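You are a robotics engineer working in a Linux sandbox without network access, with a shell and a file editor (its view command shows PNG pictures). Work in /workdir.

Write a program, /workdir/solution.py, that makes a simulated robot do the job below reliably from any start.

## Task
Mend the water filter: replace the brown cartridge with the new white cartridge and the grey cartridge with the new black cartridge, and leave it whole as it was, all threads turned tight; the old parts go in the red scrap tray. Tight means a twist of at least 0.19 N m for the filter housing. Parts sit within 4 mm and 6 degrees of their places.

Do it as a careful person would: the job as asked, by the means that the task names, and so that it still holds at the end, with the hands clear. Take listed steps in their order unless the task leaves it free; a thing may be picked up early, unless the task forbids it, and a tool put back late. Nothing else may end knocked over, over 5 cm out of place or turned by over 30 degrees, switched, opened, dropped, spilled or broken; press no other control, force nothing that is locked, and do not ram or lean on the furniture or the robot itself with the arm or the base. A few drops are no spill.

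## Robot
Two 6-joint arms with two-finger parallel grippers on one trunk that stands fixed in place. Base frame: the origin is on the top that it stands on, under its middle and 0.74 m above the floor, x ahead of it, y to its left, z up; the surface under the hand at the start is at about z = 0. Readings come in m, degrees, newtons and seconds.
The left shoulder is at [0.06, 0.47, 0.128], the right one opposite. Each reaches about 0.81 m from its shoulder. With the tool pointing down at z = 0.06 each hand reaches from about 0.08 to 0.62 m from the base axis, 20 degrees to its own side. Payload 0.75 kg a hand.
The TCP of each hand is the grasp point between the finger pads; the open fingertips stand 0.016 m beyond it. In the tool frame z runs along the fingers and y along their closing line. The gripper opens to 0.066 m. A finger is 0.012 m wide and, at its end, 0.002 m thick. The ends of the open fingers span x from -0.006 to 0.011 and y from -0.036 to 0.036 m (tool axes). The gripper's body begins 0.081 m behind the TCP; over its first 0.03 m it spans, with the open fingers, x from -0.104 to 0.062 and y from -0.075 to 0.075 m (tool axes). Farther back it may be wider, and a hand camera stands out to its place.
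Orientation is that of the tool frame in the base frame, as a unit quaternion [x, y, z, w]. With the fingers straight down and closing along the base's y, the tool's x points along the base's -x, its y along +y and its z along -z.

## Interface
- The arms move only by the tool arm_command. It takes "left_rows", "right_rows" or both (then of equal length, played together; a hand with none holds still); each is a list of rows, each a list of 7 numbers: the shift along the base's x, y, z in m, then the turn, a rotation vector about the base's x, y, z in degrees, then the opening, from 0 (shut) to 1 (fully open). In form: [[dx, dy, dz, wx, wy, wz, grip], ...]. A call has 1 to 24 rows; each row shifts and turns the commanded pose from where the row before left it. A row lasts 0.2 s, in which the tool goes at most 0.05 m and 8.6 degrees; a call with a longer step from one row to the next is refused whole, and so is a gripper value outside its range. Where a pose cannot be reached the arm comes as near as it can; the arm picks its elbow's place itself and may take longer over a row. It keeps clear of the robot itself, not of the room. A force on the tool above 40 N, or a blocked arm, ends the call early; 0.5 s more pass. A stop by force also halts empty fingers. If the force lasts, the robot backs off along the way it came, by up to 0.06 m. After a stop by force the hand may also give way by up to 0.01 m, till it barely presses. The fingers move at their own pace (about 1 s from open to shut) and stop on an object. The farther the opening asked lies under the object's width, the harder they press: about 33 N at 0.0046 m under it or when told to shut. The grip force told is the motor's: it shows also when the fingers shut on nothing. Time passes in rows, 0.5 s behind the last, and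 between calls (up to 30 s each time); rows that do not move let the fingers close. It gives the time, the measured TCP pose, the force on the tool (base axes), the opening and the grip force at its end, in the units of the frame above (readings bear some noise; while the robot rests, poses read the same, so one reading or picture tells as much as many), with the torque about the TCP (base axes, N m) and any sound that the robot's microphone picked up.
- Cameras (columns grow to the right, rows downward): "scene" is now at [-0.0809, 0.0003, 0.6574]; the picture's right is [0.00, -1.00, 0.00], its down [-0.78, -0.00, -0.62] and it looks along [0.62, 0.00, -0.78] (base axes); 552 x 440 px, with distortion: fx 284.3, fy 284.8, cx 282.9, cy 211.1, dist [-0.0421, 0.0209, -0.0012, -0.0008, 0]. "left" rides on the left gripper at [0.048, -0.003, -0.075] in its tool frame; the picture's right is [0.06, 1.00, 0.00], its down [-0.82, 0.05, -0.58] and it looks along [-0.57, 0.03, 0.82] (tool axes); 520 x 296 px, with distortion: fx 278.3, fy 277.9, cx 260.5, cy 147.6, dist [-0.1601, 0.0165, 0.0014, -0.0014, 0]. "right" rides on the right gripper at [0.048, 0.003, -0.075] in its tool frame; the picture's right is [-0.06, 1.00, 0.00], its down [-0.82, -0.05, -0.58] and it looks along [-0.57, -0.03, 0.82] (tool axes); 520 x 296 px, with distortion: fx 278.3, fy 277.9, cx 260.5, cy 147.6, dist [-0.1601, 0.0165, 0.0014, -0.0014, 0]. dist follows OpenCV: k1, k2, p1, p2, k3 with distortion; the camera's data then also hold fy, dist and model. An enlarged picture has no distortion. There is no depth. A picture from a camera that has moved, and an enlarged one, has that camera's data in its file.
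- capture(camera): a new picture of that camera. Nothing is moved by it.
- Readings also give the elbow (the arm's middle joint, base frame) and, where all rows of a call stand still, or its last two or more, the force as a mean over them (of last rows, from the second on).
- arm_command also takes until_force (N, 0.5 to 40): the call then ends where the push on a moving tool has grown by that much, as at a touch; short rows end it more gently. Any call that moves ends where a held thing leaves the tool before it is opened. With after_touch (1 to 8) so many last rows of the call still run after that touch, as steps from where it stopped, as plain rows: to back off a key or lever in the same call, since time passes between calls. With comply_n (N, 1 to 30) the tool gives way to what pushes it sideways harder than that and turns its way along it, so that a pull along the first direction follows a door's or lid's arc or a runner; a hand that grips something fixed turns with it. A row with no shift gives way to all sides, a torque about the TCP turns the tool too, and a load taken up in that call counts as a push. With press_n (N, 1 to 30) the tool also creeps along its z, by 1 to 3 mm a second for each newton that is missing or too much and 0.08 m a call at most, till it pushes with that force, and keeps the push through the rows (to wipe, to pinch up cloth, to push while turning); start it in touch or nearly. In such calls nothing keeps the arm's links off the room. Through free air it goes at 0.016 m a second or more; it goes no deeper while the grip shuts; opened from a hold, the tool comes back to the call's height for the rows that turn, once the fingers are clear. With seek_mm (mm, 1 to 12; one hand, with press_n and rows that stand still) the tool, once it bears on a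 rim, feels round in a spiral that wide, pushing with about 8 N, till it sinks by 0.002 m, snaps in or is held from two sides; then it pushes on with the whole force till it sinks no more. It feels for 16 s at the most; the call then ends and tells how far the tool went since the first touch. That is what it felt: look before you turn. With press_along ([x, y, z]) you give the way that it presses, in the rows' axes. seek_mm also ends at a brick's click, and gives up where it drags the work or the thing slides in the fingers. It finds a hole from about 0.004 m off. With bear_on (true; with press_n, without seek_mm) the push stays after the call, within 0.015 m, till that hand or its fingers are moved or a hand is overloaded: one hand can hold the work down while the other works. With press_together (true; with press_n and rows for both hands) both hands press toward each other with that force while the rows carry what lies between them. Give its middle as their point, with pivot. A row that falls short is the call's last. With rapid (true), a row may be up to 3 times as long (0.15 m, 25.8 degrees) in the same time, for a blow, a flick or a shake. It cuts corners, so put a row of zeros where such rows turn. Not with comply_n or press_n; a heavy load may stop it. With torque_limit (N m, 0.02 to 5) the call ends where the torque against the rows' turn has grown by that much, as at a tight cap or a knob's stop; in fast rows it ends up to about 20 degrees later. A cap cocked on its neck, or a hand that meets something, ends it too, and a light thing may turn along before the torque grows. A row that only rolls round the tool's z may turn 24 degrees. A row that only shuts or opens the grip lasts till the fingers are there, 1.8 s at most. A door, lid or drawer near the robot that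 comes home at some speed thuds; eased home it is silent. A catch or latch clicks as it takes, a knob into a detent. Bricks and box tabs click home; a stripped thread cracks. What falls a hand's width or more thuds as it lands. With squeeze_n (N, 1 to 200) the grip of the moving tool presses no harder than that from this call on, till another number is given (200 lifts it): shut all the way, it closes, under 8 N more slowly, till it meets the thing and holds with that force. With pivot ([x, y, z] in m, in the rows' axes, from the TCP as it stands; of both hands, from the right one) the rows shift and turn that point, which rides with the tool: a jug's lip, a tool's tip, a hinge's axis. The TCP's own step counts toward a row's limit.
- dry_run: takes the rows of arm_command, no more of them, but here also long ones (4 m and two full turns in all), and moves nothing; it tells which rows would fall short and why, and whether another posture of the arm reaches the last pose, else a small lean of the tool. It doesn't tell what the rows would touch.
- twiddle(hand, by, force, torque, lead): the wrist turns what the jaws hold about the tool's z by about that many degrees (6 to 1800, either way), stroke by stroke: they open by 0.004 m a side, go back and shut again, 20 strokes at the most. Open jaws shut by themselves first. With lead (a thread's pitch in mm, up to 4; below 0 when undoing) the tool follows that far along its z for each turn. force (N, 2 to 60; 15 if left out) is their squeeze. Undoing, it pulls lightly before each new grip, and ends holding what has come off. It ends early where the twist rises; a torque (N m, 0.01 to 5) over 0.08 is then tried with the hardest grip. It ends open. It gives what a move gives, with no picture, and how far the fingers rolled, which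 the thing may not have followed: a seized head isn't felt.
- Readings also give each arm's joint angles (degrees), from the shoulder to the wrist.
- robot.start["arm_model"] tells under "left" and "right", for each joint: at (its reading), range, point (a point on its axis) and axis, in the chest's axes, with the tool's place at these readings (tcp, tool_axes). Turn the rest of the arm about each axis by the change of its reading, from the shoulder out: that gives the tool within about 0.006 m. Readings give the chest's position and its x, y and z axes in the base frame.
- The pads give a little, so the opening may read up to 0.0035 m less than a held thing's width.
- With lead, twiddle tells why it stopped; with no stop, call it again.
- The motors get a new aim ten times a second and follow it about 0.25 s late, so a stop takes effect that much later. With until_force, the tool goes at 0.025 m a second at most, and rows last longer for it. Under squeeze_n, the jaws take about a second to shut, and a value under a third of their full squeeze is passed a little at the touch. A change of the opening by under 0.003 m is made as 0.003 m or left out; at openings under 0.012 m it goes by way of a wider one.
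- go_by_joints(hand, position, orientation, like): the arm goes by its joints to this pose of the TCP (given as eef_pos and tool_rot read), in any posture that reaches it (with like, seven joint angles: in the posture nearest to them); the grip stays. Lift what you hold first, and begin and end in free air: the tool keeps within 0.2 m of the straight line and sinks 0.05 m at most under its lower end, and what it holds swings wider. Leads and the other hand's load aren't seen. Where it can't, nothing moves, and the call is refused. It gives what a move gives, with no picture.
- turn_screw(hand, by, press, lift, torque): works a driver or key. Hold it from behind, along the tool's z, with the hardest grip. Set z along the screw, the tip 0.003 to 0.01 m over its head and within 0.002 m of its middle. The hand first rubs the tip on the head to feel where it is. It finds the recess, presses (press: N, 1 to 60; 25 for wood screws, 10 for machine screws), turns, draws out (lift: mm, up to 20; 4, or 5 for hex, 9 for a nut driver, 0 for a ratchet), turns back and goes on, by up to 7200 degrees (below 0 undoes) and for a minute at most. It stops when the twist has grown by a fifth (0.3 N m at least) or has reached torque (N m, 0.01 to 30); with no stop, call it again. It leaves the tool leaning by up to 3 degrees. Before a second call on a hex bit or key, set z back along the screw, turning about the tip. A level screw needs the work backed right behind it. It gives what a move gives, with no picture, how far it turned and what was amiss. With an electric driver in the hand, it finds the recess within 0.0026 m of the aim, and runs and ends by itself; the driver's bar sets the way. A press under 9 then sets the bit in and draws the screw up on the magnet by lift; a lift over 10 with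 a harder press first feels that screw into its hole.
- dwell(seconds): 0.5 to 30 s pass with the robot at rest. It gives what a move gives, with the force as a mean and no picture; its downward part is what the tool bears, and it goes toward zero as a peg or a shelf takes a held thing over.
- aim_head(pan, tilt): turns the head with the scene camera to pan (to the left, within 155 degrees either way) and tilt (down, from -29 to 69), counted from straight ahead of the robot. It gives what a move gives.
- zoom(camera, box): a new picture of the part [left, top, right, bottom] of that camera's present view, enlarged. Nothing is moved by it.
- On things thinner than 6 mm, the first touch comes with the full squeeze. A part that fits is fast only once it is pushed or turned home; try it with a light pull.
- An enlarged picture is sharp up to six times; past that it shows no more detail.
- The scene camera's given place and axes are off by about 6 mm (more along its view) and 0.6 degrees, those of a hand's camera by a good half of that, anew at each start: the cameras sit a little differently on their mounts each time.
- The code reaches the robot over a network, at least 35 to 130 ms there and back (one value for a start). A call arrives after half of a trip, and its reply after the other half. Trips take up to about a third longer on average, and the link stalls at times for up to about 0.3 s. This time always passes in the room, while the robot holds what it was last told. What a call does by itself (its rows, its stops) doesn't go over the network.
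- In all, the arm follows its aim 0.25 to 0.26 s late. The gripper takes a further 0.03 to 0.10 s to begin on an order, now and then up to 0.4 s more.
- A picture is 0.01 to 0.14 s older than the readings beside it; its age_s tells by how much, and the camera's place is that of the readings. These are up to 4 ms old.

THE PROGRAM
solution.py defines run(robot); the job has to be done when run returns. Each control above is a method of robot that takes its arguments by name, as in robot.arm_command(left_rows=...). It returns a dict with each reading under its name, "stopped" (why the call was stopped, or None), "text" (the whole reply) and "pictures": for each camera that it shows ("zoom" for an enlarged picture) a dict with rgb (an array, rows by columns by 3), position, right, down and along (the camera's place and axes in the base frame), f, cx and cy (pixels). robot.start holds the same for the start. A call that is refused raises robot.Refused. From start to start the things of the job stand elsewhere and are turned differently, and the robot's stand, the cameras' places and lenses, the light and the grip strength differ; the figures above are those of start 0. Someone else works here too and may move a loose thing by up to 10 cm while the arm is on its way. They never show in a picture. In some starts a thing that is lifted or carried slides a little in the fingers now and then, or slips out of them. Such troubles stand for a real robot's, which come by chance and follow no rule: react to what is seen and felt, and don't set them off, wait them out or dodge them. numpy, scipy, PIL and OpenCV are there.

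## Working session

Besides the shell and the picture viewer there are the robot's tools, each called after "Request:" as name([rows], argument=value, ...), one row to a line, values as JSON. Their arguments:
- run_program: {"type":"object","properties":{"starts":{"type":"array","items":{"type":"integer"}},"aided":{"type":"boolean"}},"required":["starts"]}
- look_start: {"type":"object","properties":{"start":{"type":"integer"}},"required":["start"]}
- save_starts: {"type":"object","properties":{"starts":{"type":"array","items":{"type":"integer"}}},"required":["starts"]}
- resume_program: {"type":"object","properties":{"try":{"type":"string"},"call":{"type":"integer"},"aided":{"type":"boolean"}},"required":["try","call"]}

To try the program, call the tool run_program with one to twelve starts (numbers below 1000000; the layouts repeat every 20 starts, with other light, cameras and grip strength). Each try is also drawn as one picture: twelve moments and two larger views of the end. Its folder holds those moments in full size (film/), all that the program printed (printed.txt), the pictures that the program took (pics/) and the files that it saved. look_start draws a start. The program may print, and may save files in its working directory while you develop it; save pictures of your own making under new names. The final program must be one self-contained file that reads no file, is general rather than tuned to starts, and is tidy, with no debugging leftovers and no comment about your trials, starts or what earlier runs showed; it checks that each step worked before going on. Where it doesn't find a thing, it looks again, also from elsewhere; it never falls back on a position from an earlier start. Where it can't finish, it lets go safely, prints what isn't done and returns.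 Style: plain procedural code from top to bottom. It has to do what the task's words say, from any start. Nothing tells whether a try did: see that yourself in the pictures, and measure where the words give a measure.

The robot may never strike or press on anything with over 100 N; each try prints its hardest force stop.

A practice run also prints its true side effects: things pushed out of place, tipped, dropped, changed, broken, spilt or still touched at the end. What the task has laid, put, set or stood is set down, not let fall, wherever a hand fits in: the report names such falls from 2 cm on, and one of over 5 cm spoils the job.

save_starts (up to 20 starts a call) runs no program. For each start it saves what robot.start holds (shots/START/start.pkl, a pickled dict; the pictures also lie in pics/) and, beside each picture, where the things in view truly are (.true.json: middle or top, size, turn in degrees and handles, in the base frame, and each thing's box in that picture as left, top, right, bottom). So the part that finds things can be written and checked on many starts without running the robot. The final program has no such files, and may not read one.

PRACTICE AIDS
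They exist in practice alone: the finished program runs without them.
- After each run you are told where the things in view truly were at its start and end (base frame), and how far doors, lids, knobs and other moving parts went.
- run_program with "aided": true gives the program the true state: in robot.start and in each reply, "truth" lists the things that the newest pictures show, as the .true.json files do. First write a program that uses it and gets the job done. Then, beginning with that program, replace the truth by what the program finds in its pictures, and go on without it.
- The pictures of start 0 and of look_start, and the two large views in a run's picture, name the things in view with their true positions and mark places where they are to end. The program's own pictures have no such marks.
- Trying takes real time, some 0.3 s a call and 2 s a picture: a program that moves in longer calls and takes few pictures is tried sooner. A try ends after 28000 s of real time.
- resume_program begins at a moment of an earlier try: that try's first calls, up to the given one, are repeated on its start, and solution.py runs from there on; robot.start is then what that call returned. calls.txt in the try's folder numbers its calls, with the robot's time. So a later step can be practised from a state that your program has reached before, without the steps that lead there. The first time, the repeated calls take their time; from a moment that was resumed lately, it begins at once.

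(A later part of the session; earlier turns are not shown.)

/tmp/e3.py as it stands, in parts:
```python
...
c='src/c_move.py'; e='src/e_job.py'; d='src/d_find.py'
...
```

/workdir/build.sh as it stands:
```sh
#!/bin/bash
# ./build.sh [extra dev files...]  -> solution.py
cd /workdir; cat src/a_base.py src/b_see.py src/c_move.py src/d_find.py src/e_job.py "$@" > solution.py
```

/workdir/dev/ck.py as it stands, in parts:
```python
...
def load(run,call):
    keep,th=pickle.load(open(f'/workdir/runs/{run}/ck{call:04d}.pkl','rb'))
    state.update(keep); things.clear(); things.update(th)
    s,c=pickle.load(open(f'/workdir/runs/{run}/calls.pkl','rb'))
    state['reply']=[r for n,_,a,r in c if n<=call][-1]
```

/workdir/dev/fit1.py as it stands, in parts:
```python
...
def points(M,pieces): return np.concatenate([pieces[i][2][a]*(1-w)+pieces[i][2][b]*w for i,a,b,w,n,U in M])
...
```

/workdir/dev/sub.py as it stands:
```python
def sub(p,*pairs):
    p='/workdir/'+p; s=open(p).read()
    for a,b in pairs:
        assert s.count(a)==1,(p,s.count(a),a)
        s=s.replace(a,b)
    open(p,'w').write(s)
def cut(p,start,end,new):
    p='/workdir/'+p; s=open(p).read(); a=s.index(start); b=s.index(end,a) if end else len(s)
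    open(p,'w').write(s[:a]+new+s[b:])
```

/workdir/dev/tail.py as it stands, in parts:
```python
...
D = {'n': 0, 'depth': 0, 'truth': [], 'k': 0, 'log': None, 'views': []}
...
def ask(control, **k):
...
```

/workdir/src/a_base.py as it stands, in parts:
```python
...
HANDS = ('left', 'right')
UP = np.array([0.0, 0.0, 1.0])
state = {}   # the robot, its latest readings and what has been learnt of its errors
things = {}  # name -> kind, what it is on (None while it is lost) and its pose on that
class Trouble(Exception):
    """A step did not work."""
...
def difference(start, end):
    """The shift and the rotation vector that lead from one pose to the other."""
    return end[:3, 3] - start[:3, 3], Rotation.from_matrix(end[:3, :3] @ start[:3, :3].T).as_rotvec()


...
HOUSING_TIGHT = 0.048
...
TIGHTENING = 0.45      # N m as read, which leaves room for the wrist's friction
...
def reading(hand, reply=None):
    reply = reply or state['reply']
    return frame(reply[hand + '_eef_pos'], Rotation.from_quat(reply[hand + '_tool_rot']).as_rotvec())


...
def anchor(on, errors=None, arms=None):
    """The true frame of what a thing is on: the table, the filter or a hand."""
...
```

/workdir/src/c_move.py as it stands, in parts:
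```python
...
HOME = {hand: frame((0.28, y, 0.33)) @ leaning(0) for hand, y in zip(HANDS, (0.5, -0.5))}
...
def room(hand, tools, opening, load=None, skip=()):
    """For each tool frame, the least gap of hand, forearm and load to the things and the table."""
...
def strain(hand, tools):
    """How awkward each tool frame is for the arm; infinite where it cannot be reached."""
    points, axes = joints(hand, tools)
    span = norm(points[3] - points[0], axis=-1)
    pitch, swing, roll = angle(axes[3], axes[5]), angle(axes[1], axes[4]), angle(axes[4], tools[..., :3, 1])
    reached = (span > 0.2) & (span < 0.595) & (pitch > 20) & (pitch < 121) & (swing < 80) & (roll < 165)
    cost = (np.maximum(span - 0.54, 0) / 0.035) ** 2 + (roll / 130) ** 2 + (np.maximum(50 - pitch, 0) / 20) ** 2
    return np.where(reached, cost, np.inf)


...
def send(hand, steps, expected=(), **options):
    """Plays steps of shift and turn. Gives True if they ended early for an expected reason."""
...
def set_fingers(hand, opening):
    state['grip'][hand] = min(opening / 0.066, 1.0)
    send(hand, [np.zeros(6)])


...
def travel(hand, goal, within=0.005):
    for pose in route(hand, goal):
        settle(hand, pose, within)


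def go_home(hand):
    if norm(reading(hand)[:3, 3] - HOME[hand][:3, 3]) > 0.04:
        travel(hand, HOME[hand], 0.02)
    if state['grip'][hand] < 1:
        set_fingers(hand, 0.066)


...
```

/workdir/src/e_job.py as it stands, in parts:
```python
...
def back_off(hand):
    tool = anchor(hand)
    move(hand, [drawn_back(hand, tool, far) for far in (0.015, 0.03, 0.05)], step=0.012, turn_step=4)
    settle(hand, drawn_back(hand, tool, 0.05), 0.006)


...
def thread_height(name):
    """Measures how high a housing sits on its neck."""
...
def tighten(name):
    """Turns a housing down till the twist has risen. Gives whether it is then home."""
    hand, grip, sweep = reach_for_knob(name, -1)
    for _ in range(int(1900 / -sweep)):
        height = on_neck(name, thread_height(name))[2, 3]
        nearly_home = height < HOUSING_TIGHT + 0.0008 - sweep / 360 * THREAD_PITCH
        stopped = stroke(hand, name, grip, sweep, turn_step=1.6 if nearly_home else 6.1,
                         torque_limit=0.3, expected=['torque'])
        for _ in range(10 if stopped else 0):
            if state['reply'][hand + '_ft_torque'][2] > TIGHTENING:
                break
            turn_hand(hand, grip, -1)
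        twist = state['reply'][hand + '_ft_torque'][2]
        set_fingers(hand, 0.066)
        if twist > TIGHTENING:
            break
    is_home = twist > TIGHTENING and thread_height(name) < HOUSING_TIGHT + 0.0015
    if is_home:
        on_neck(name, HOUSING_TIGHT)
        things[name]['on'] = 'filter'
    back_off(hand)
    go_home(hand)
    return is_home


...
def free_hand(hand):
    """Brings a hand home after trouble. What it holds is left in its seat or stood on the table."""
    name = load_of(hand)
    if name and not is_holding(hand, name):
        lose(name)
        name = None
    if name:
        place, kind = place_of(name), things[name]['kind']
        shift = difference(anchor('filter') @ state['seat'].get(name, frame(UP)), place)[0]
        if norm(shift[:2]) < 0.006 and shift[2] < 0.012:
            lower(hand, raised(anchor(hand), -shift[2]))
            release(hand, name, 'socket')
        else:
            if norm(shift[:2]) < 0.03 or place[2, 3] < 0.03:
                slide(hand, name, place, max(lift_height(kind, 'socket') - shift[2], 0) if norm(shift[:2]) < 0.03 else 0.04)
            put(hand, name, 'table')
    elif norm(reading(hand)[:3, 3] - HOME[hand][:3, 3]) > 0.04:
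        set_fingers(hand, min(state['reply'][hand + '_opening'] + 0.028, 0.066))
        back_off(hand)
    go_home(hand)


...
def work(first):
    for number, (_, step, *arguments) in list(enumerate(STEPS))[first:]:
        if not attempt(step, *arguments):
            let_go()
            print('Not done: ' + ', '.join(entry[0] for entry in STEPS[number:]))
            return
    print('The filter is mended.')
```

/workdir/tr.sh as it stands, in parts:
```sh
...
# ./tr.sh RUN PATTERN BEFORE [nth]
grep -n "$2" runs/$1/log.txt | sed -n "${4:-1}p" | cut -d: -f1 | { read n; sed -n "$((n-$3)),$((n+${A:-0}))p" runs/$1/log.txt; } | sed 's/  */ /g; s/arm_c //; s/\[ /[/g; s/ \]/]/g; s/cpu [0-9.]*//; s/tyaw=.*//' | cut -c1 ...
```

```bash
cd /workdir && cat > mkresume.py <<'E'
# python3 mkresume.py RUN CKCALL STEP [CALL [extra code]] -> dev/resume.py
import sys,base64,zlib
run,ck,step=sys.argv[1],int(sys.argv[2]),int(sys.argv[3])
call=int(sys.argv[4]) if len(sys.argv)>4 else ck
extra=sys.argv[5] if len(sys.argv)>5 else 'pass'
b=base64.b64encode(zlib.compress(open(f'/workdir/runs/{run}/ck{ck:04d}.pkl','rb').read())).decode()
open('/workdir/dev/resume.py','w').write(f'''
def _run(robot):
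    keep, th = _pk.loads(_zl.decompress(_b64.b64decode("{b}")))
    state.update(keep); things.update(th); state.update(robot=robot, views={{}}); D['n'] = {call} + 0
    ask('dwell', seconds=0.5)
    if {call} != {ck}: state['aim'] = {{h: reading(h) for h in HANDS}}
    {extra}
    work({step})
''')
E
python3 - <<'E'
exec(open('/workdir/dev/sub.py').read())
sub('src/c_move.py',
("""    reached = (span > 0.2) & (span < 0.595) & (pitch > 20) & (pitch < 121) & (swing < 80) & (roll < 165)
""","""    outward = norm((points[3] - points[0])[..., :2], axis=-1)
    reached = ((outward > 0.11) & (span > 0.2) & (span < 0.595)
               & (pitch > 20) & (pitch < 121) & (swing < 80) & (roll < 165))
"""),
("""def go_home(hand):
    if norm(reading(hand)[:3, 3] - HOME[hand][:3, 3]) > 0.04:
        travel(hand, HOME[hand], 0.02)
    if state['grip'][hand] < 1:
        set_fingers(hand, 0.066)
""","""def is_home(hand):
    shift, turn = difference(reading(hand), HOME[hand])
    return norm(shift) < 0.04 and norm(turn) < 0.4


def go_home(hand):
    if not is_home(hand):
        travel(hand, HOME[hand], 0.02)
    if state['grip'][hand] < 1:
        set_fingers(hand, 0.066)


def unwind(hand):
    \"\"\"Takes an empty hand up and then home by its joints, for when one of them is at its end.\"\"\"
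    send(hand, [np.r_[UP * max(0.36 - reading(hand)[2, 3], 0), 0, 0, 0]])
    if reading(hand)[2, 3] < 0.3:
        raise Trouble(f'the {hand} hand is stuck')
    ask('go_by_joints', hand=hand, position=HOME[hand][:3, 3].tolist(), like=[0, -20, 0, 90, 0, 110, 0],
        orientation=Rotation.from_matrix(HOME[hand][:3, :3]).as_quat().tolist())
    state['aim'][hand] = reading(hand)
"""))
sub('src/e_job.py',
("""    is_home = twist > TIGHTENING and thread_height(name) < HOUSING_TIGHT + 0.0015
    if is_home:""","""    is_tight = twist > TIGHTENING and thread_height(name) < HOUSING_TIGHT + 0.0015
    if is_tight:"""),
("    return is_home\n","    return is_tight\n"),
("""    elif norm(reading(hand)[:3, 3] - HOME[hand][:3, 3]) > 0.04:
        set_fingers(hand, min(state['reply'][hand + '_opening'] + 0.028, 0.066))
        back_off(hand)
    go_home(hand)
""","""    elif not is_home(hand):
        set_fingers(hand, min(state['reply'][hand + '_opening'] + 0.028, 0.066))
        if room(hand, anchor(hand)[None], 0.066)[0] < 0.09 or anchor(hand)[2, 3] < 0.25:
            back_off(hand)
    try:
        go_home(hand)
    except Trouble:
        unwind(hand)
"""))
E
python3 mkresume.py 034_start57 733 8 772 "things['left housing']['on'] = None" && ./build.sh dev/tail.py dev/resume.py
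```

```text
(no output)
```

Request:
resume_program(try="034_start57", call=772, aided=true)

```text
start 57: the program ran to its end; ended at 1585 s after 394 calls; force stops 0; side effects: none; picture: runs/035_start57/film.png
truly, at the start (base frame, m): white cartridge middle [0.128, 0.043, 0.06], turned 37.0 degrees; black cartridge middle [0.423, 0.144, 0.06], turned 30.0 degrees; filter housing middle [0.38, -0.04, 0.115], turned -90.0 degrees; filter housing middle [0.38, -0.18, 0.115], turned -90.0 degrees; white filter cover middle [0.38, -0.11, 0.176], turned -90.0 degrees; brown cartridge middle [0.38, -0.04, 0.096], turned -90.0 degrees; grey cartridge middle [0.38, -0.18, 0.096], turned -90.0 degrees; red scrap tray top [0.32, -0.42, 0.004], turned -90.0 degrees; red scrap tray middle [0.32, -0.42, 0.02], turned -90.0 degrees
truly, at the end (base frame, m): 
The filter is mended.
calls 1166 clock 1581.3 cpu 63
```

```bash
cd /workdir && cat > lg.sh <<'E'
#!/bin/bash
# ./lg.sh RUN FROM TO  -> compact log lines
sed -n "$2,$3p" runs/$1/log.txt | sed 's/  */ /g; s/arm_c //; s/\[ /[/g; s/ \]/]/g; s/cpu [0-9.]*//' | cut -c1-${W:-190}
E
chmod +x lg.sh; grep -v "^ *#" runs/035_start57/log.txt | sed 's/  */ /g; s/cpu [0-9.]*//' | cut -c1-170 | sed -n 18,75p
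```

```text
 FIT012 left housing table ['sceneZ'] -> gone m/v/w 39/123/196 sur 0 c=[ 0.173 -0.507 0.067] tilt=0.0 
 FIT013 left housing table ['sceneZ'] -> seen m/v/w 182/199/204 sur 0 c=[0.1753 0.1427 0.0342] tilt=95.4 
 < search  True c=[0.1753 0.1427 0.0342] tilt=95.4
 < locate  c=[0.1753 0.1427 0.0342] tilt=95.4
 > plan left housing seat (call 783)
 < plan  [{'hand': 'left', 'picking': 4.1, 'placing': 3.35}, None] c=[0.1753 0.1427 0.0342] tilt=95.4
 > go_home right (call 783)
 < go_home  
 > pick left left housing (call 783)
 > approach left left housing (call 783)
 > travel left (call 784)
 < travel  
 FIT014 left housing table ['left'] -> seen m/v/w 55/65/144 sur 1 c=[0.1754 0.1444 0.0342] tilt=95.4 
 FIT015 left housing table ['left'] -> seen m/v/w 72/85/149 sur 0 c=[0.1759 0.144 0.0342] tilt=95.4 
 < approach  c=[0.1759 0.144 0.0342] tilt=95.4
 > grasp left left housing (call 793)
 < grasp  c=[0.1759 0.144 0.0342] tilt=95.4
 > comes_up left left housing 25 (call 794)
 < comes_up  True c=[0.1742 0.1451 0.0443] tilt=94.5
 > inspect left left housing (call 802)
 FIT016 left housing left ['left', 'sceneZ'] -> seen m/v/w 229/266/349 sur 1 c=[0.1771 0.1428 0.0809] tilt=94.4 
 < inspect  c=[0.1771 0.1428 0.0809] tilt=94.4
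 < pick  c=[0.1771 0.1428 0.0809] tilt=94.4
 > put left left housing seat (call 804)
 > carry left left housing seat (call 804)
 > travel left 0.003 (call 804)
 < travel  
 < carry  c=[ 0.3771 -0.041 0.2428] tilt=0.2
 > seat left left housing (call 809)
 > inspect left left housing (call 809)
 FIT017 left housing left ['left', 'sceneZ'] -> seen m/v/w 213/221/365 sur 4 c=[ 0.3816 -0.0419 0.2438] tilt=2.5 
 < inspect  c=[ 0.3816 -0.0419 0.2438] tilt=2.5
 > inspect left left housing (call 816)
 FIT018 left housing left ['left', 'sceneZ'] -> seen m/v/w 221/227/365 sur 0 c=[ 0.3782 -0.0405 0.2419] tilt=0.4 
 < inspect  c=[ 0.3782 -0.0405 0.2419] tilt=0.4
 > inspect left left housing (call 831)
 FIT019 left housing left ['left', 'sceneZ'] -> seen m/v/w 169/182/360 sur 1 c=[ 0.3768 -0.0405 0.1425] tilt=0.1 
 < inspect  c=[ 0.3768 -0.0405 0.1425] tilt=0.1
 > lower left (call 834)
 < lower  -0.0012570406165630654
 > inspect left left housing (call 846)
 FIT020 left housing left ['left', 'sceneZ'] -> seen m/v/w 148/154/351 sur 0 c=[ 0.3778 -0.0399 0.1224] tilt=0.3 
 < inspect  c=[ 0.3778 -0.0399 0.1224] tilt=0.3
 > release left left housing socket (call 849)
 < release  c=[ 0.379 -0.0388 0.1226] tilt=0.3
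 < seat  c=[ 0.3775 -0.04 0.124 ] tilt=0.0
 > go_home left (call 853)
 > travel left 0.02 (call 853)
 < travel  
 < go_home  
 < put  c=[ 0.3775 -0.04 0.124 ] tilt=0.0
 > survey (call 854)
 FIT021 cover table ['scene'] -> seen m/v/w 128/135/135 sur 0 c=[ 0.1032 -0.1831 0.036 ] tilt=0.0 yaw=-60.4 
 FIT022 tray table ['scene'] -> seen m/v/w 22/22/22 sur 0 c=[ 0.322 -0.4203 0.02 ] tilt=0.0 yaw=-0.6 
 FIT023 leaflet table ['scene'] -> seen m/v/w 72/76/76 sur 0 c=[0.6371 0.2137 0.133 ] tilt=0.0 yaw=3.7 
 FIT024 brown cartridge table ['scene'] -> seen m/v/w 43/49/49 sur 0 c=[ 0.3214 -0.4638 0.064 ] tilt=0.0 
 FIT025 grey cartridge table ['scene'] -> seen m/v/w 40/40/47 sur 0 c=[ 0.3202 -0.3753 0.064 ] tilt=0.0 
 FIT026 right housing table ['scene'] -> seen m/v/w 34/39/51 sur 0 c=[ 0.2186 -0.6 0.067 ] tilt=0.0 
```

View /workdir/runs/035_start57/film.png

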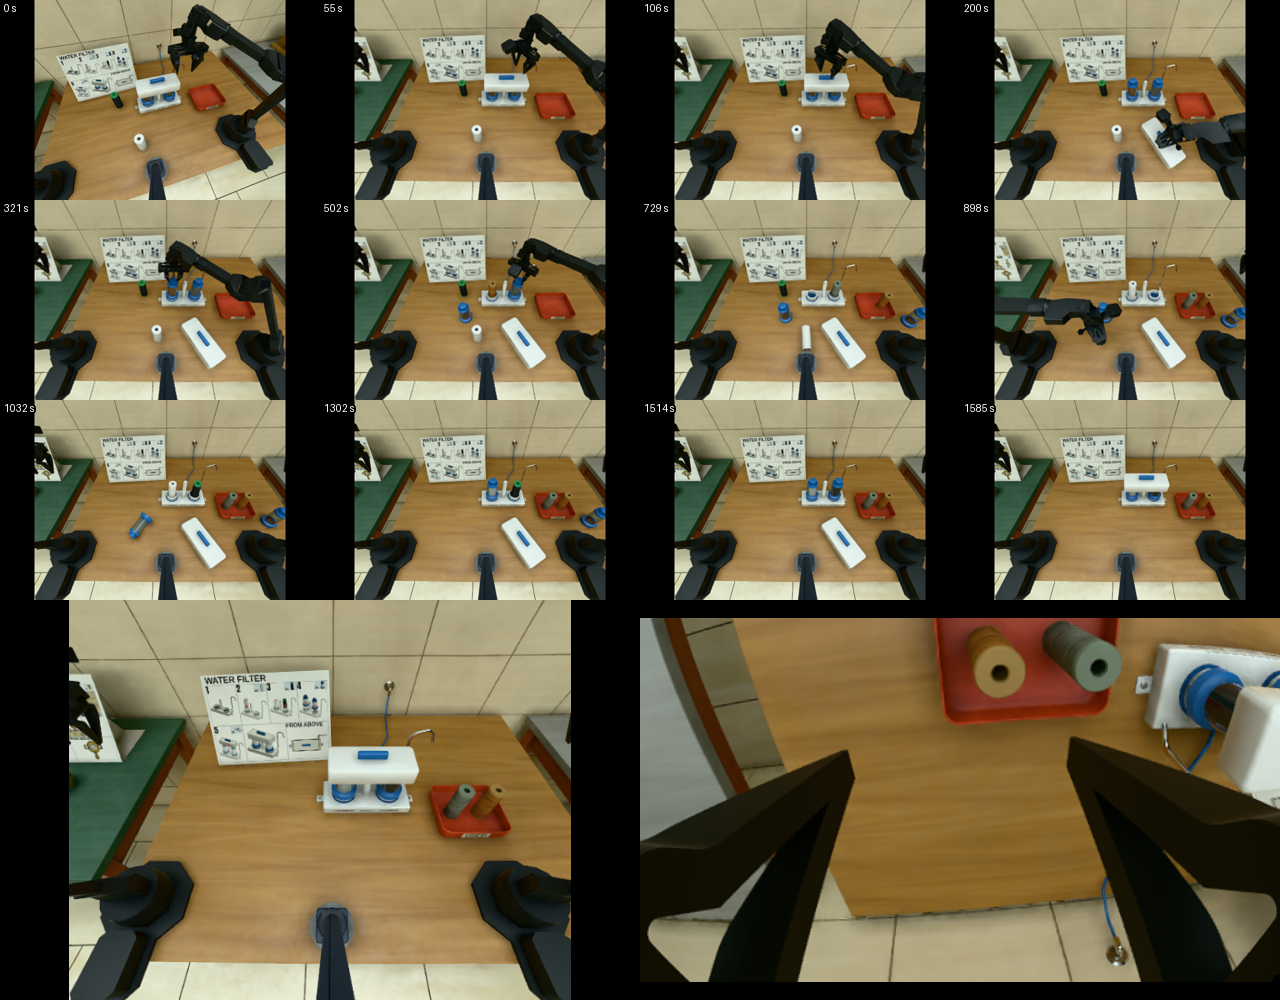

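```bash
cd /workdir && grep -n "ERR" runs/034_start57/log.txt | tail -2 | cut -c1-200; grep -c ERR runs/034_start5*/log.txt; grep -c ERR runs/035_start57/log.txt; python3 - <<'E'
import pickle
for n in (100,200,230,283):
    s=pickle.load(open('/workdir/runs/034_start57/fit%03d.pkl'%n,'rb')); print(n,[ (t['name'], t.get('centre')) for t in s['truth']][:3])
E
```

```text
1114:        FIT188 white cartridge left ['left', 'sceneZ'] -> seen m/v/w 70/92/135 sur 0 c=[ 0.3782 -0.0412  0.0955] tilt=0.8 ERR=[-0.8 -0.2 -0.5] ttilt=180 tyaw=20.0 cpu 1.0
1115:      < inspect cpu 1.0  c=[ 0.3782 -0.0412  0.0955] tilt=0.8 ERR=[-0.8 -0.2 -0.5] ttilt=180 tyaw=20.0
runs/034_start50/log.txt:576
runs/034_start51/log.txt:583
runs/034_start53/log.txt:576
runs/034_start54/log.txt:579
runs/034_start55/log.txt:551
runs/034_start56/log.txt:551
runs/034_start57/log.txt:309
runs/034_start59/log.txt:550
0
100 [('white cartridge', [0.128, 0.043, 0.06]), ('black cartridge', [0.423, 0.144, 0.06]), ('filter housing', [0.251, 0.118, 0.067])]
200 []
230 []
283 []
```

```bash
cd /workdir && W=200 ./lg.sh 034_start57 1108 1150
```

```text
 #550 l t=781.8 n=1 d [0.1 -0.1 -2.9] [-0.1 0. -0.1] p [0.3794 -0.0336 0.1426] F [1.3, -1.4, 3.3] T [0.14, 0.07, -0.18] o 0.0448 
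 #551 l t=782.6 n=1 d [0.2 0.2 -2.9] [0.1 0.1 0.] p [0.3794 -0.0338 0.1423] F [-5.1, 5.3, 3.8] T [0.16, -0.1, -0.01] o 0.0448 
 #552 l t=783.4 n=1 d [0. -0. -2.9] [-0. -0. -0.] p [0.3792 -0.0341 0.1421] F [3.5, -1.0, 7.8] T [0.23, 0.07, -0.28] o 0.0448 
 #553 l t=784.1 n=1 d [0. -0. -2.9] [-0. -0. -0.] p [0.3793 -0.0347 0.1421] F [3.6, -0.7, 10.1] T [0.22, 0.18, -0.26] o 0.0448 
 < lower  -0.0006600333731981711
 > inspect left white cartridge (call 553)
 FIT188 white cartridge left ['left', 'sceneZ'] -> seen m/v/w 70/92/135 sur 0 c=[0.3782 -0.0412 0.0955] tilt=0.8 ERR=[-0.8 -0.2 -0.5] ttilt=180 tyaw=20.0 
 < inspect  c=[0.3782 -0.0412 0.0955] tilt=0.8 ERR=[-0.8 -0.2 -0.5] ttilt=180 tyaw=20.0
 > release left white cartridge socket (call 555)
 #556 l t=786.1 n=1 d [0.1 -0.1 4.6] [-0. -0. 0.] p [0.3794 -0.0348 0.1421] F [-5.6, 5.4, 4.4] T [-0.28, -0.03, 0.04] o 0.0448 
 #557 l t=786.9 n=1 d [0.1 -0.1 4.6] [-0. -0. 0.] p [0.3794 -0.0348 0.1421] F [-0.8, 1.2, 3.3] T [-0.32, -0.25, 0.18] o 0.0448 
 #558 l t=787.6 n=1 d [0.1 -0.1 4.6] [-0. -0. 0.] p [0.3791 -0.034 0.1424] F [-5.3, 4.0, -0.6] T [-0.34, -0.26, 0.15] o 0.0448 
 #559 l t=788.8 n=1 d [0. 0. 0.] [0. 0. 0.] p [0.378 -0.0332 0.1421] F [-8.7, 8.8, -1.2] T [-0.12, -0.14, 0.18] o 0.0659 
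 #560 l t=790.6 n=6 d [11.9 40.7 35.9] [-0.3 -0.4 0.1] p [0.3923 0.0033 0.1628] F [11.0, -9.5, -1.4] T [-0.1, -0.09, 0.21] o 0.0659 
 #561 l t=791.4 n=1 d [-4.1 1.6 8.2] [-0.2 -0.7 -0.1] p [0.3896 0.006 0.1713] F [10.6, -9.4, -1.4] T [-0.07, 0.01, 0.04] o 0.0659 
 < release  c=[0.378 -0.0397 0.0957] tilt=1.5
 < seat  c=[0.3778 -0.0398 0.096] tilt=0.0
 > go_home left (call 561)
 > travel left 0.02 (call 561)
 #562 l t=795.6 n=18 d [-99.1 498.8 157.6] [45.1 39. 99.] p [0.2845 0.5056 0.3503] F [-5.9, -1.3, -8.4] T [-0.03, -0.18, 0.0] o 0.0659 
 < travel  
 < go_home  
 < put  c=[0.3778 -0.0398 0.096] tilt=0.0
 > survey (call 562)
 FIT189 cover table ['scene'] -> seen m/v/w 129/135/135 sur 0 c=[0.1034 -0.183 0.036] tilt=0.0 yaw=-60.3 
 FIT190 tray table ['scene'] -> seen m/v/w 28/29/29 sur 0 c=[0.3221 -0.4199 0.02] tilt=0.0 yaw=0.0 
 FIT191 leaflet table ['scene'] -> seen m/v/w 74/76/76 sur 0 c=[0.6377 0.2138 0.133] tilt=0.0 yaw=3.6 
 FIT192 black cartridge table ['scene'] -> seen m/v/w 26/26/33 sur 0 c=[0.4211 0.1456 0.06] tilt=0.0 
 FIT193 brown cartridge table ['scene'] -> seen m/v/w 42/49/49 sur 0 c=[0.3213 -0.4635 0.064] tilt=0.0 
 FIT194 left housing table ['scene'] -> seen m/v/w 34/37/37 sur 0 c=[0.2515 0.1194 0.067] tilt=0.0 
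 FIT195 right housing table ['scene'] -> seen m/v/w 37/41/52 sur 0 c=[0.2187 -0.5998 0.067] tilt=0.0 
 < survey  []
 > locate white cartridge (call 563)
 < locate  c=[0.3778 -0.0398 0.096] tilt=0.0
 FIT196 white cartridge socket ['sceneZ'] -> seen m/v/w 76/89/89 sur 0 c=[0.3776 -0.0397 0.0955] tilt=0.5 
 > locate white cartridge (call 564)
 < locate  c=[0.3776 -0.0397 0.0955] tilt=0.5
< bring  c=[0.3776 -0.0397 0.0955] tilt=0.5
STEP [6] bring ('grey cartridge', 'tray') (call 564)
> bring grey cartridge tray (call 564)
 > survey (call 564)
 FIT197 cover table ['scene'] -> seen m/v/w 128/135/135 sur 0 c=[0.1033 -0.1829 0.036] tilt=0.0 yaw=-60.3 
 FIT198 tray table ['scene'] -> seen m/v/w 28/28/28 sur 0 c=[0.3222 -0.4198 0.02] tilt=0.0 yaw=-0.2 
```

```bash
cd /workdir && for r in runs/0{27,28,29,30,31,32,33,34}_*; do n=$(grep -c "^ *#.*left the tool" $r/log.txt 2>/dev/null); [ "$n" != 0 ] && echo $r $n $(grep "! bring TROUBLE\|! tighten TROUBLE" $r/log.txt | cut -c17-70 | tr '\n' '|'); done; ls runs | cut -d_ -f1 | uniq -c | tail -12; ls runs/034_start57/pics | sed -n '150,215p' | tr '\n' ' '
```

```text
runs/027_start1 1 something is under the right housing|stopped in row 3 (right hand): the held thing left the|
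runs/028_start28 1 stopped in row 24 (right hand): the held thing left th|stopped in row 2 (left hand): the force on the tool pa|
runs/028_start32 1 something is under the right housing|something is under the brown cartridge|something is under the grey cartridge|stopped in row 3 (right hand): the held thing left the|
runs/029_start38 1 stopped in row 2 (right hand): the force on the tool p|
runs/034_start46 1 stopped in row 4 (right hand): the held thing left the|
runs/034_start48 1 stopped in row 3 (right hand): the held thing left the|
runs/034_start57 2 stopped in row 7 (right hand): the held thing left the|stopped in row 6 (right hand): the held thing left the|the left hand falls short|
      2 024
      2 025
      2 026
      3 027
     12 028
     12 029
      4 030
     12 031
      4 032
      6 033
     12 034
      1 035
272_zoom.png 277_zoom.json 277_zoom.png 283_zoom.json 283_zoom.png 288_right.json 288_right.png 290_right.json 290_right.png 314_right.json 314_right.png 315_zoom.json 315_zoom.png 323_scene.json 323_scene.png 324_right.json 324_right.png 325_zoom.json 325_zoom.png 342_scene.json 342_scene.png 343_scene.json 343_scene.png 344_zoom.json 344_zoom.png 345_zoom.json 345_zoom.png 349_right.json 349_right.png 351_right.json 351_right.png 354_zoom.json 354_zoom.png 358_zoom.json 358_zoom.png 364_zoom.json 364_zoom.png 369_zoom.json 369_zoom.png 376_zoom.json 376_zoom.png 382_zoom.json 382_zoom.png 390_zoom.json 390_zoom.png 395_right.json 395_right.png 398_right.json 398_right.png 420_right.json 420_right.png 421_zoom.json 421_zoom.png 425_scene.json 425_scene.png 426_right.json 426_right.png 427_zoom.json 427_zoom.png 444_scene.json 444_scene.png 445_scene.json 445_scene.png 451_right.json 451_right.png 455_right.json 
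```

```bash
cd /workdir && grep -n "FIT1[678][0-9] white" runs/034_start57/log.txt | sed 's/  */ /g' | cut -c1-190; ls runs/034_start57/pics | grep png | awk -F_ '$1>450 && $1<566' | tr '\n' ' '
```

```text
954: FIT162 white cartridge table ['right'] -> seen m/v/w 109/111/152 sur 0 c=[0.1268 0.0399 0.06 ] tilt=0.0 ERR=[-1.2 -3.1 0. ] ttilt=0 tyaw=37.0 cpu 0.3
957: FIT163 white cartridge table ['right'] -> seen m/v/w 123/126/155 sur 3 c=[0.1267 0.0407 0.06 ] tilt=0.0 ERR=[-1.3 -2.3 0. ] ttilt=0 tyaw=37.0 cpu 0.3
980: FIT164 white cartridge right ['right', 'sceneZ'] -> seen m/v/w 198/205/315 sur 1 c=[0.1246 0.041 0.1072] tilt=0.2 ERR=[-2.4 -1. -1.8] ttilt=0 tyaw=38.0 cpu 0.8
1016: FIT172 white cartridge socket ['sceneZ'] -> gone m/v/w 11/83/83 sur 0 c=[ 0.3604 -0.0447 0.1001] tilt=18.0 ERR=[237.4 -41.7 78.1] ttilt=90 tyaw=92.0 cpu 0.4
1017: FIT173 white cartridge socket ['sceneZ'] -> gone m/v/w 10/83/83 sur 0 c=[ 0.3622 -0.0306 0.1001] tilt=18.0 ERR=[239.2 -27.6 78.1] ttilt=90 tyaw=92.0 cpu 0.4
1018: FIT174 white cartridge socket ['sceneZ'] -> gone m/v/w 8/90/90 sur 0 c=[ 0.3604 -0.0351 0.1001] tilt=18.0 ERR=[237.4 -32.1 78.1] ttilt=90 tyaw=92.0 cpu 0.4
1019: FIT175 white cartridge socket ['sceneZ'] -> gone m/v/w 0/98/98 sur 0 c=[ 0.3783 -0.0398 0.096 ] tilt=0.0 ERR=[255.3 -36.8 74. ] ttilt=90 tyaw=92.0 cpu 0.4
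1021: FIT176 white cartridge table ['sceneZ'] -> gone m/v/w 58/162/162 sur 0 c=[ 0.131 -0.003 0.06 ] tilt=0.0 ERR=[ 8. 0. 38.] ttilt=90 tyaw=92.0 cpu 0.4
1022: FIT177 white cartridge table ['sceneZ'] -> gone m/v/w 17/88/88 sur 0 c=[0.341 0.003 0.06 ] tilt=0.0 ERR=[218. 6. 38.] ttilt=90 tyaw=92.0 cpu 0.4
1023: FIT178 white cartridge table ['sceneZ'] -> gone m/v/w 41/163/163 sur 0 c=[ 0.077 -0.003 0.06 ] tilt=0.0 ERR=[-46. 0. 38.] ttilt=90 tyaw=92.0 cpu 0.4
1024: FIT179 white cartridge table ['sceneZ'] -> hidden m/v/w 2/9/46 sur 0 c=[0.071 0.687 0.06 ] tilt=0.0 ERR=[-52. 690. 38.] ttilt=90 tyaw=92.0 cpu 0.3
1025: FIT180 white cartridge table ['sceneZ'] -> gone m/v/w 35/79/79 sur 0 c=[0.575 0.021 0.06 ] tilt=0.0 ERR=[452. 24. 38.] ttilt=90 tyaw=92.0 cpu 0.4
1026: FIT181 white cartridge table ['sceneZ'] -> seen m/v/w 107/148/148 sur 0 c=[ 0.1242 -0.0038 0.022 ] tilt=90.0 ERR=[ 1.2 -0.8 0. ] ttilt=90 tyaw=92.0 cpu 0.3
1043: FIT182 white cartridge table ['left'] -> seen m/v/w 59/66/129 sur 0 c=[ 0.1235 -0.0039 0.022 ] tilt=90.0 ERR=[ 0.5 -0.9 0. ] ttilt=90 tyaw=92.0 cpu 0.3
1046: FIT183 white cartridge table ['left'] -> seen m/v/w 46/70/118 sur 0 c=[ 0.1241 -0.0036 0.022 ] tilt=90.0 ERR=[ 1.1 -0.6 0. ] ttilt=90 tyaw=92.0 cpu 0.3
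1065: FIT184 white cartridge left ['left', 'sceneZ'] -> seen m/v/w 151/173/216 sur 0 c=[ 0.1209 -0.0022 0.0756] tilt=95.7 ERR=[-2.1 -1.2 2.6] ttilt=90 tyaw=93.0 cpu 0.7
1081: FIT185 white cartridge left ['left', 'sceneZ'] -> seen m/v/w 89/118/174 sur 0 c=[ 0.3793 -0.0417 0.1352] tilt=5.1 ERR=[-1.7 0.3 0.2] ttilt=175 tyaw=20.0 cpu 0.9
1090: FIT186 white cartridge left ['left', 'sceneZ'] -> seen m/v/w 92/118/171 sur 0 c=[ 0.3789 -0.0401 0.1364] tilt=0.4 ERR=[-1.1 -0.1 -0.6] ttilt=179 tyaw=20.0 cpu 1.0
1094: FIT187 white cartridge left ['left', 'sceneZ'] -> seen m/v/w 86/114/167 sur 0 c=[ 0.3779 -0.0383 0.1308] tilt=0.1 ERR=[-1.1 0.7 -0.2] ttilt=179 tyaw=20.0 cpu 1.0
1114: FIT188 white cartridge left ['left', 'sceneZ'] -> seen m/v/w 70/92/135 sur 0 c=[ 0.3782 -0.0412 0.0955] tilt=0.8 ERR=[-0.8 -0.2 -0.5] ttilt=180 tyaw=20.0 cpu 1.0
451_right.png 455_right.png 463_right.png 464_zoom.png 471_scene.png 472_right.png 473_zoom.png 491_scene.png 492_scene.png 497_right.png 500_right.png 517_right.png 518_zoom.png 527_scene.png 528_scene.png 529_zoom.png 530_zoom.png 531_zoom.png 532_zoom.png 533_zoom.png 534_zoom.png 535_zoom.png 536_zoom.png 537_zoom.png 538_zoom.png 539_zoom.png 546_left.png 549_left.png 563_left.png 564_zoom.png 
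```

```bash
cd /workdir && python3 - <<'E'
import pickle,cv2,numpy as np
ims=[]
for n,k in ((163,0),(164,0),(164,1),(181,0),(183,0),(184,0),(184,1),(187,0),(188,1)):
    s=pickle.load(open('runs/034_start57/fit%03d.pkl'%n,'rb')); im=cv2.imdecode(s['views'][k]['rgb'],1)[...,::-1]
    im=cv2.resize(im,(520,int(im.shape[0]*520/im.shape[1]))); c=np.zeros((415,520,3),np.uint8); c[:im.shape[0]]=im[:415]; ims.append(c)
cv2.imwrite('pics/z.png',np.vstack([np.hstack(ims[i:i+3]) for i in (0,3,6)]))
E
```

```text
(no output)
```

View /workdir/pics/z.png

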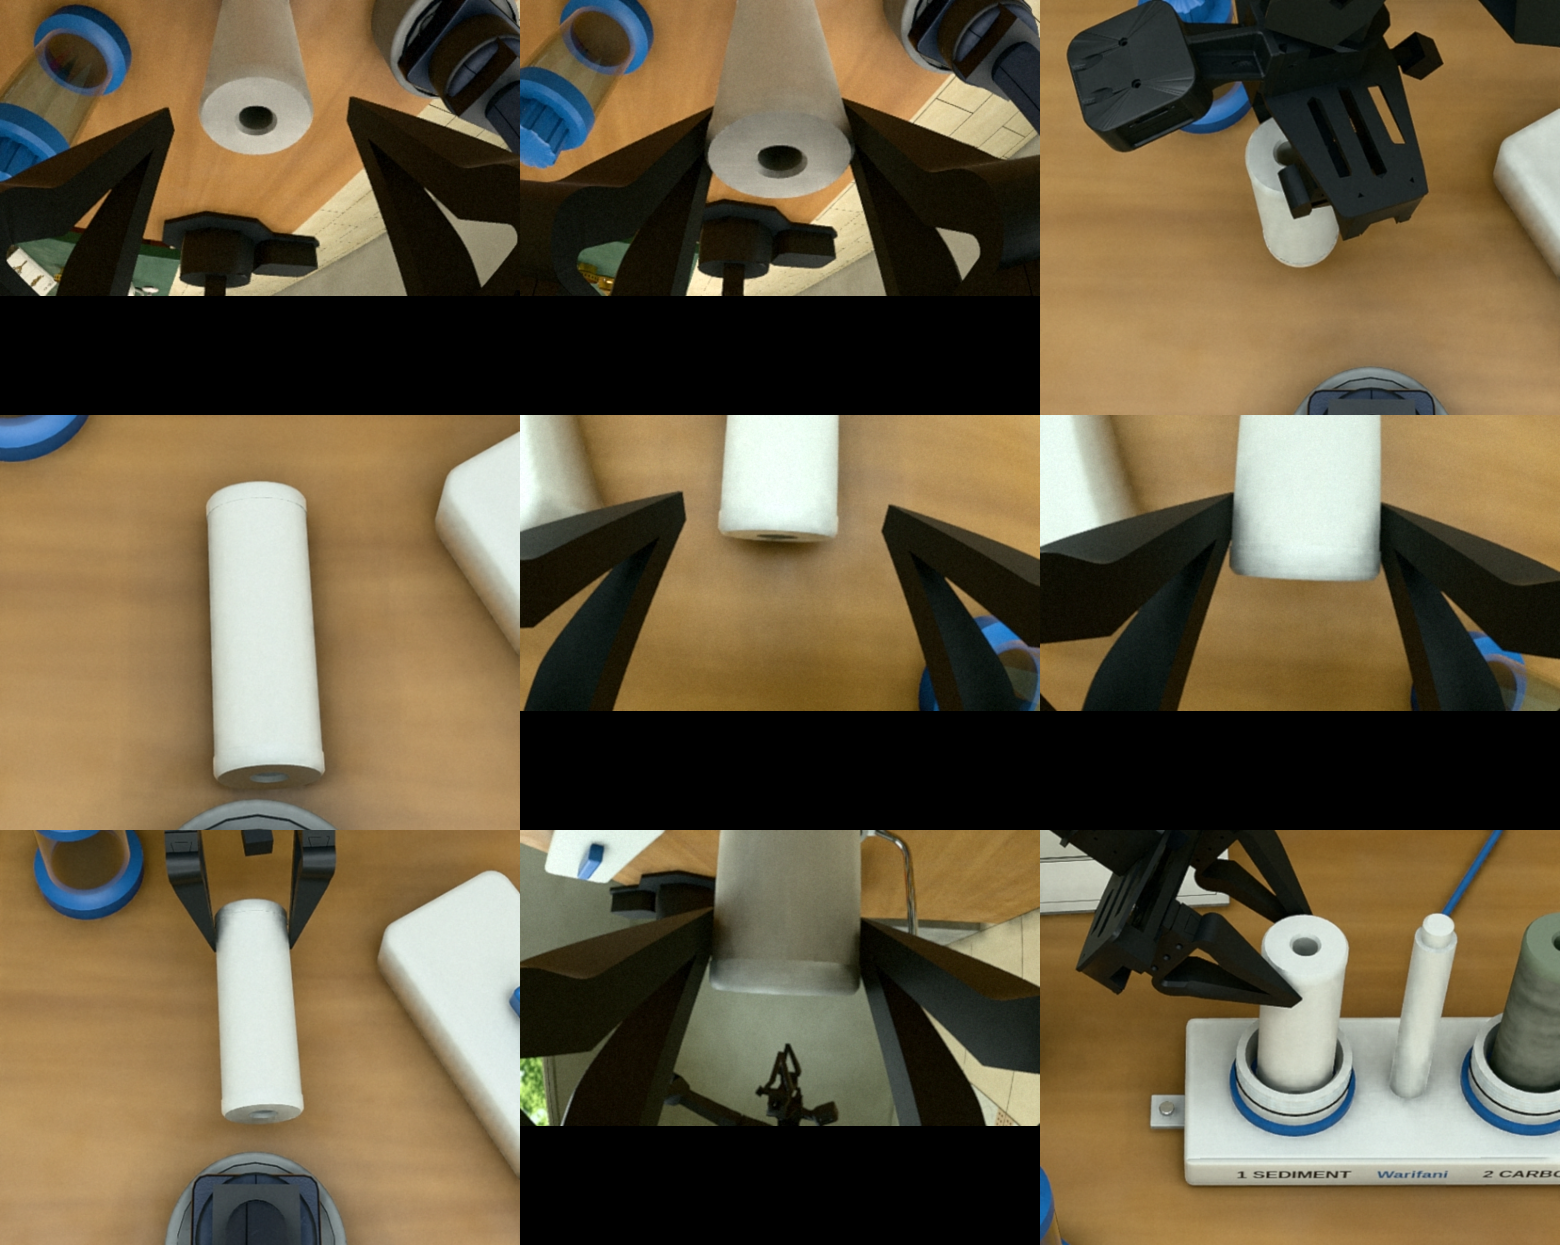

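```bash
cd /workdir && for r in 027_start1 028_start28 028_start32 029_start38 034_start46 034_start48 034_start57; do echo == $r; grep -n "^ *#.*left the tool" runs/$r/log.txt | cut -d: -f1 | while read n; do head -$n runs/$r/log.txt | grep "< inspect\|> put\|> slide\|> seat\|> set_down" | tail -2 | sed 's/  */ /g' | cut -c1-110;  sed -n "$((n-1)),${n}p" runs/$r/log.txt | sed 's/  */ /g' | cut -c1-130; tail -n +$n runs/$r/log.txt | grep "< locate" | head -1 | sed 's/  */ /g' | cut -c1-130; done; done
```

```text
== 027_start1
 < inspect cpu 1.0 True c=[ 0.3832 -0.1798 0.1307] tilt=0.1 ERR=[ 4.2 0.2 -0.3] ttilt=1 tyaw=122.0
 < inspect cpu 0.8 True c=[ 0.3862 -0.1795 0.0958] tilt=1.2 ERR=[ 5.2 1.5 -0.2] ttilt=1 tyaw=118.0
 #579 arm_c r t=818.6 n=2 d [ 0. -0. 9.9] [-0. 0. -0.] p [ 0.543 -0.4467 0.1415] F [-2.7, 0.5, -7.3] T [0.01, -0.29, -0.11] o 0.03
 #580 arm_c r t=820.6 n=3 d [ 3.7 -2.3 21.5] [-0.4 -2.5 0. ] p [ 0.5471 -0.448 0.1636] F [5.4, -0.2, 3.5] T [0.01, 0.29, 0.11] o 0
 < locate cpu 0.8 c=[ 0.5497 -0.4478 0.0668] tilt=0.1 ERR=[ 5.7 1.2 -0.2] ttilt=0 tyaw=-104.0
== 028_start28
 > set_down left left housing (call 227)
 < inspect cpu 1.4 c=[0.1905 0.2681 0.1194] tilt=0.1 ERR=[-2.5 -1.9 0.4] ttilt=0 tyaw=139.0
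 < grasp cpu 0.0 c=[ 0.3766 -0.0822 0.124 ] tilt=0.0 ERR=[-3.4 -2.2 0. ] ttilt=0 tyaw=-34.0
 #298 arm_c r t=482.1 n=24 d [-0.9 -0.4 -0. ] [ -2.5 -2.6 190. ] p [ 0.3975 -0.0947 0.1917] F [-6.2, -6.2, -3.6] T [0.18, -0.1, 0.
 < locate cpu 0.0 c=[ 0.3766 -0.0822 0.124 ] tilt=0.0 ERR=[-3.4 -2.2 0. ] ttilt=0 tyaw=-48.0
== 028_start32
 > set_down right grey cartridge (call 672)
 < inspect cpu 0.9 c=[ 0.3184 -0.2223 0.1153] tilt=0.3 ERR=[-4.6 -0.3 0.3] ttilt=0 tyaw=-98.0
 #707 arm_c r t=982.2 n=2 d [ 0.3 0. 10. ] [-0. -0. -0.1] p [0.1966 0.1416 0.1209] F [-3.2, -14.0, -5.0] T [0.23, -0.1, 0.03] o 0.
 #708 arm_c r t=984.4 n=3 d [ 0.1 1.2 32.1] [ 1.9 -0.2 -0.1] p [0.1965 0.1465 0.1422] F [0.7, 1.2, 1.0] T [0.15, 0.06, 0.07] o 0.0
 < locate cpu 0.9 c=[0.1979 0.1313 0.06 ] tilt=0.0 ERR=[-3.1 0.3 0. ] ttilt=0 tyaw=128.0
== 029_start38
 > set_down left left housing (call 313)
 < inspect cpu 1.0 c=[0.2493 0.2987 0.1177] tilt=0.2 ERR=[ 6.3 -2.3 -1.3] ttilt=0 tyaw=151.0
 #411 arm_c r t=610.1 n=4 d [ 1.8 1.8 12.7] [-1.3 1.2 0.1] p [ 0.3814 -0.125 0.2044] F [-13.0, -11.2, -18.5] T [0.17, -0.41, -0.02
 #412 arm_c r t=612.0 n=4 d [-0.8 -0.6 26.6] [ 2.3 -2.1 -0.2] p [ 0.3847 -0.1235 0.2268] F [-0.3, 0.2, -0.1] T [0.0, 0.08, 0.0] o 
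== 034_start46
 < inspect cpu 1.1 c=[0.3292 0.1111 0.1333] tilt=0.7 ERR=[ 1.2 1.1 -0.7] ttilt=1 tyaw=58.0
 < inspect cpu 1.0 c=[0.3302 0.1109 0.0962] tilt=1.1 ERR=[0.2 0.9 0.2] ttilt=1 tyaw=58.0
 < comes_up cpu 0.0 True c=[ 0.3274 -0.0313 0.1092] tilt=1.3 ERR=[-1.6 -1.3 0.2] ttilt=1 tyaw=-90.0
 #493 arm_c r t=679.0 n=4 d [ 2.6 0.6 36.6] [ 2.4 -0.6 0.1] p [ 0.3332 -0.0313 0.1814] F [-4.8, -7.1, -3.5] T [0.16, -0.11, 0.04] 
 < locate cpu 0.7 c=[ 0.3283 -0.0302 0.0958] tilt=0.6 ERR=[-0.7 -0.2 -0.2] ttilt=0 tyaw=-92.0
== 034_start48
 < inspect cpu 1.0 c=[0.3823 0.059 0.1433] tilt=0.1 ERR=[ 2.3 -1. -0.7] ttilt=0 tyaw=-91.0
 < inspect cpu 1.0 c=[0.3818 0.0588 0.1235] tilt=0.5 ERR=[ 1.8 -1.2 -0.5] ttilt=0 tyaw=-90.0
 < comes_up cpu 0.0 True c=[ 0.5464 -0.3605 0.0772] tilt=0.9 ERR=[ 1.4 -2.5 0.2] ttilt=1 tyaw=-36.0
 #800 arm_c r t=1136.2 n=3 d [ 0.6 1.2 21.5] [ 0.1 -1.1 -0.1] p [ 0.5481 -0.3578 0.1704] F [4.3, 1.5, 1.7] T [-0.07, 0.23, 0.02] o
 < locate cpu 3.1 c=[ 0.5481 -0.3587 0.067 ] tilt=0.0 ERR=[ 1.1 -1.7 0. ] ttilt=0 tyaw=-34.0
== 034_start57
 < inspect cpu 0.9 c=[0.1246 0.041 0.1072] tilt=0.2 ERR=[-2.4 -1. -1.8] ttilt=0 tyaw=38.0
 > put right white cartridge seat (call 475)
 > travel right 0.003 (call 475)
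 #476 arm_c r t=697.7 n=8 d [197.7 -87.1 35.6] [ 0.5 2. -38.2] p [ 0.2974 -0.0293 0.1963] F [-0.1, 1.5, 1.5] T [-0.27, 0.07, -0.01
 < locate cpu 15.8 c=[ 0.1242 -0.0038 0.022 ] tilt=90.0 ERR=[ 1.2 -0.8 0. ] ttilt=90 tyaw=92.0
 < inspect cpu 0.9 c=[0.2474 0.1181 0.1178] tilt=0.3
 > put right left housing seat (call 765)
 > travel right 0.003 (call 765)
 #766 arm_c r t=1017.4 n=7 d [ 64.8 -122.4 160.5] [ 3.6 -1.3 -31.7] p [0.2995 0.0395 0.2818] F [0.2, 2.4, 1.3] T [-0.12, 0.03, 0.0
 < locate cpu 13.1 c=[0.1752 0.1426 0.0342] tilt=95.4
```

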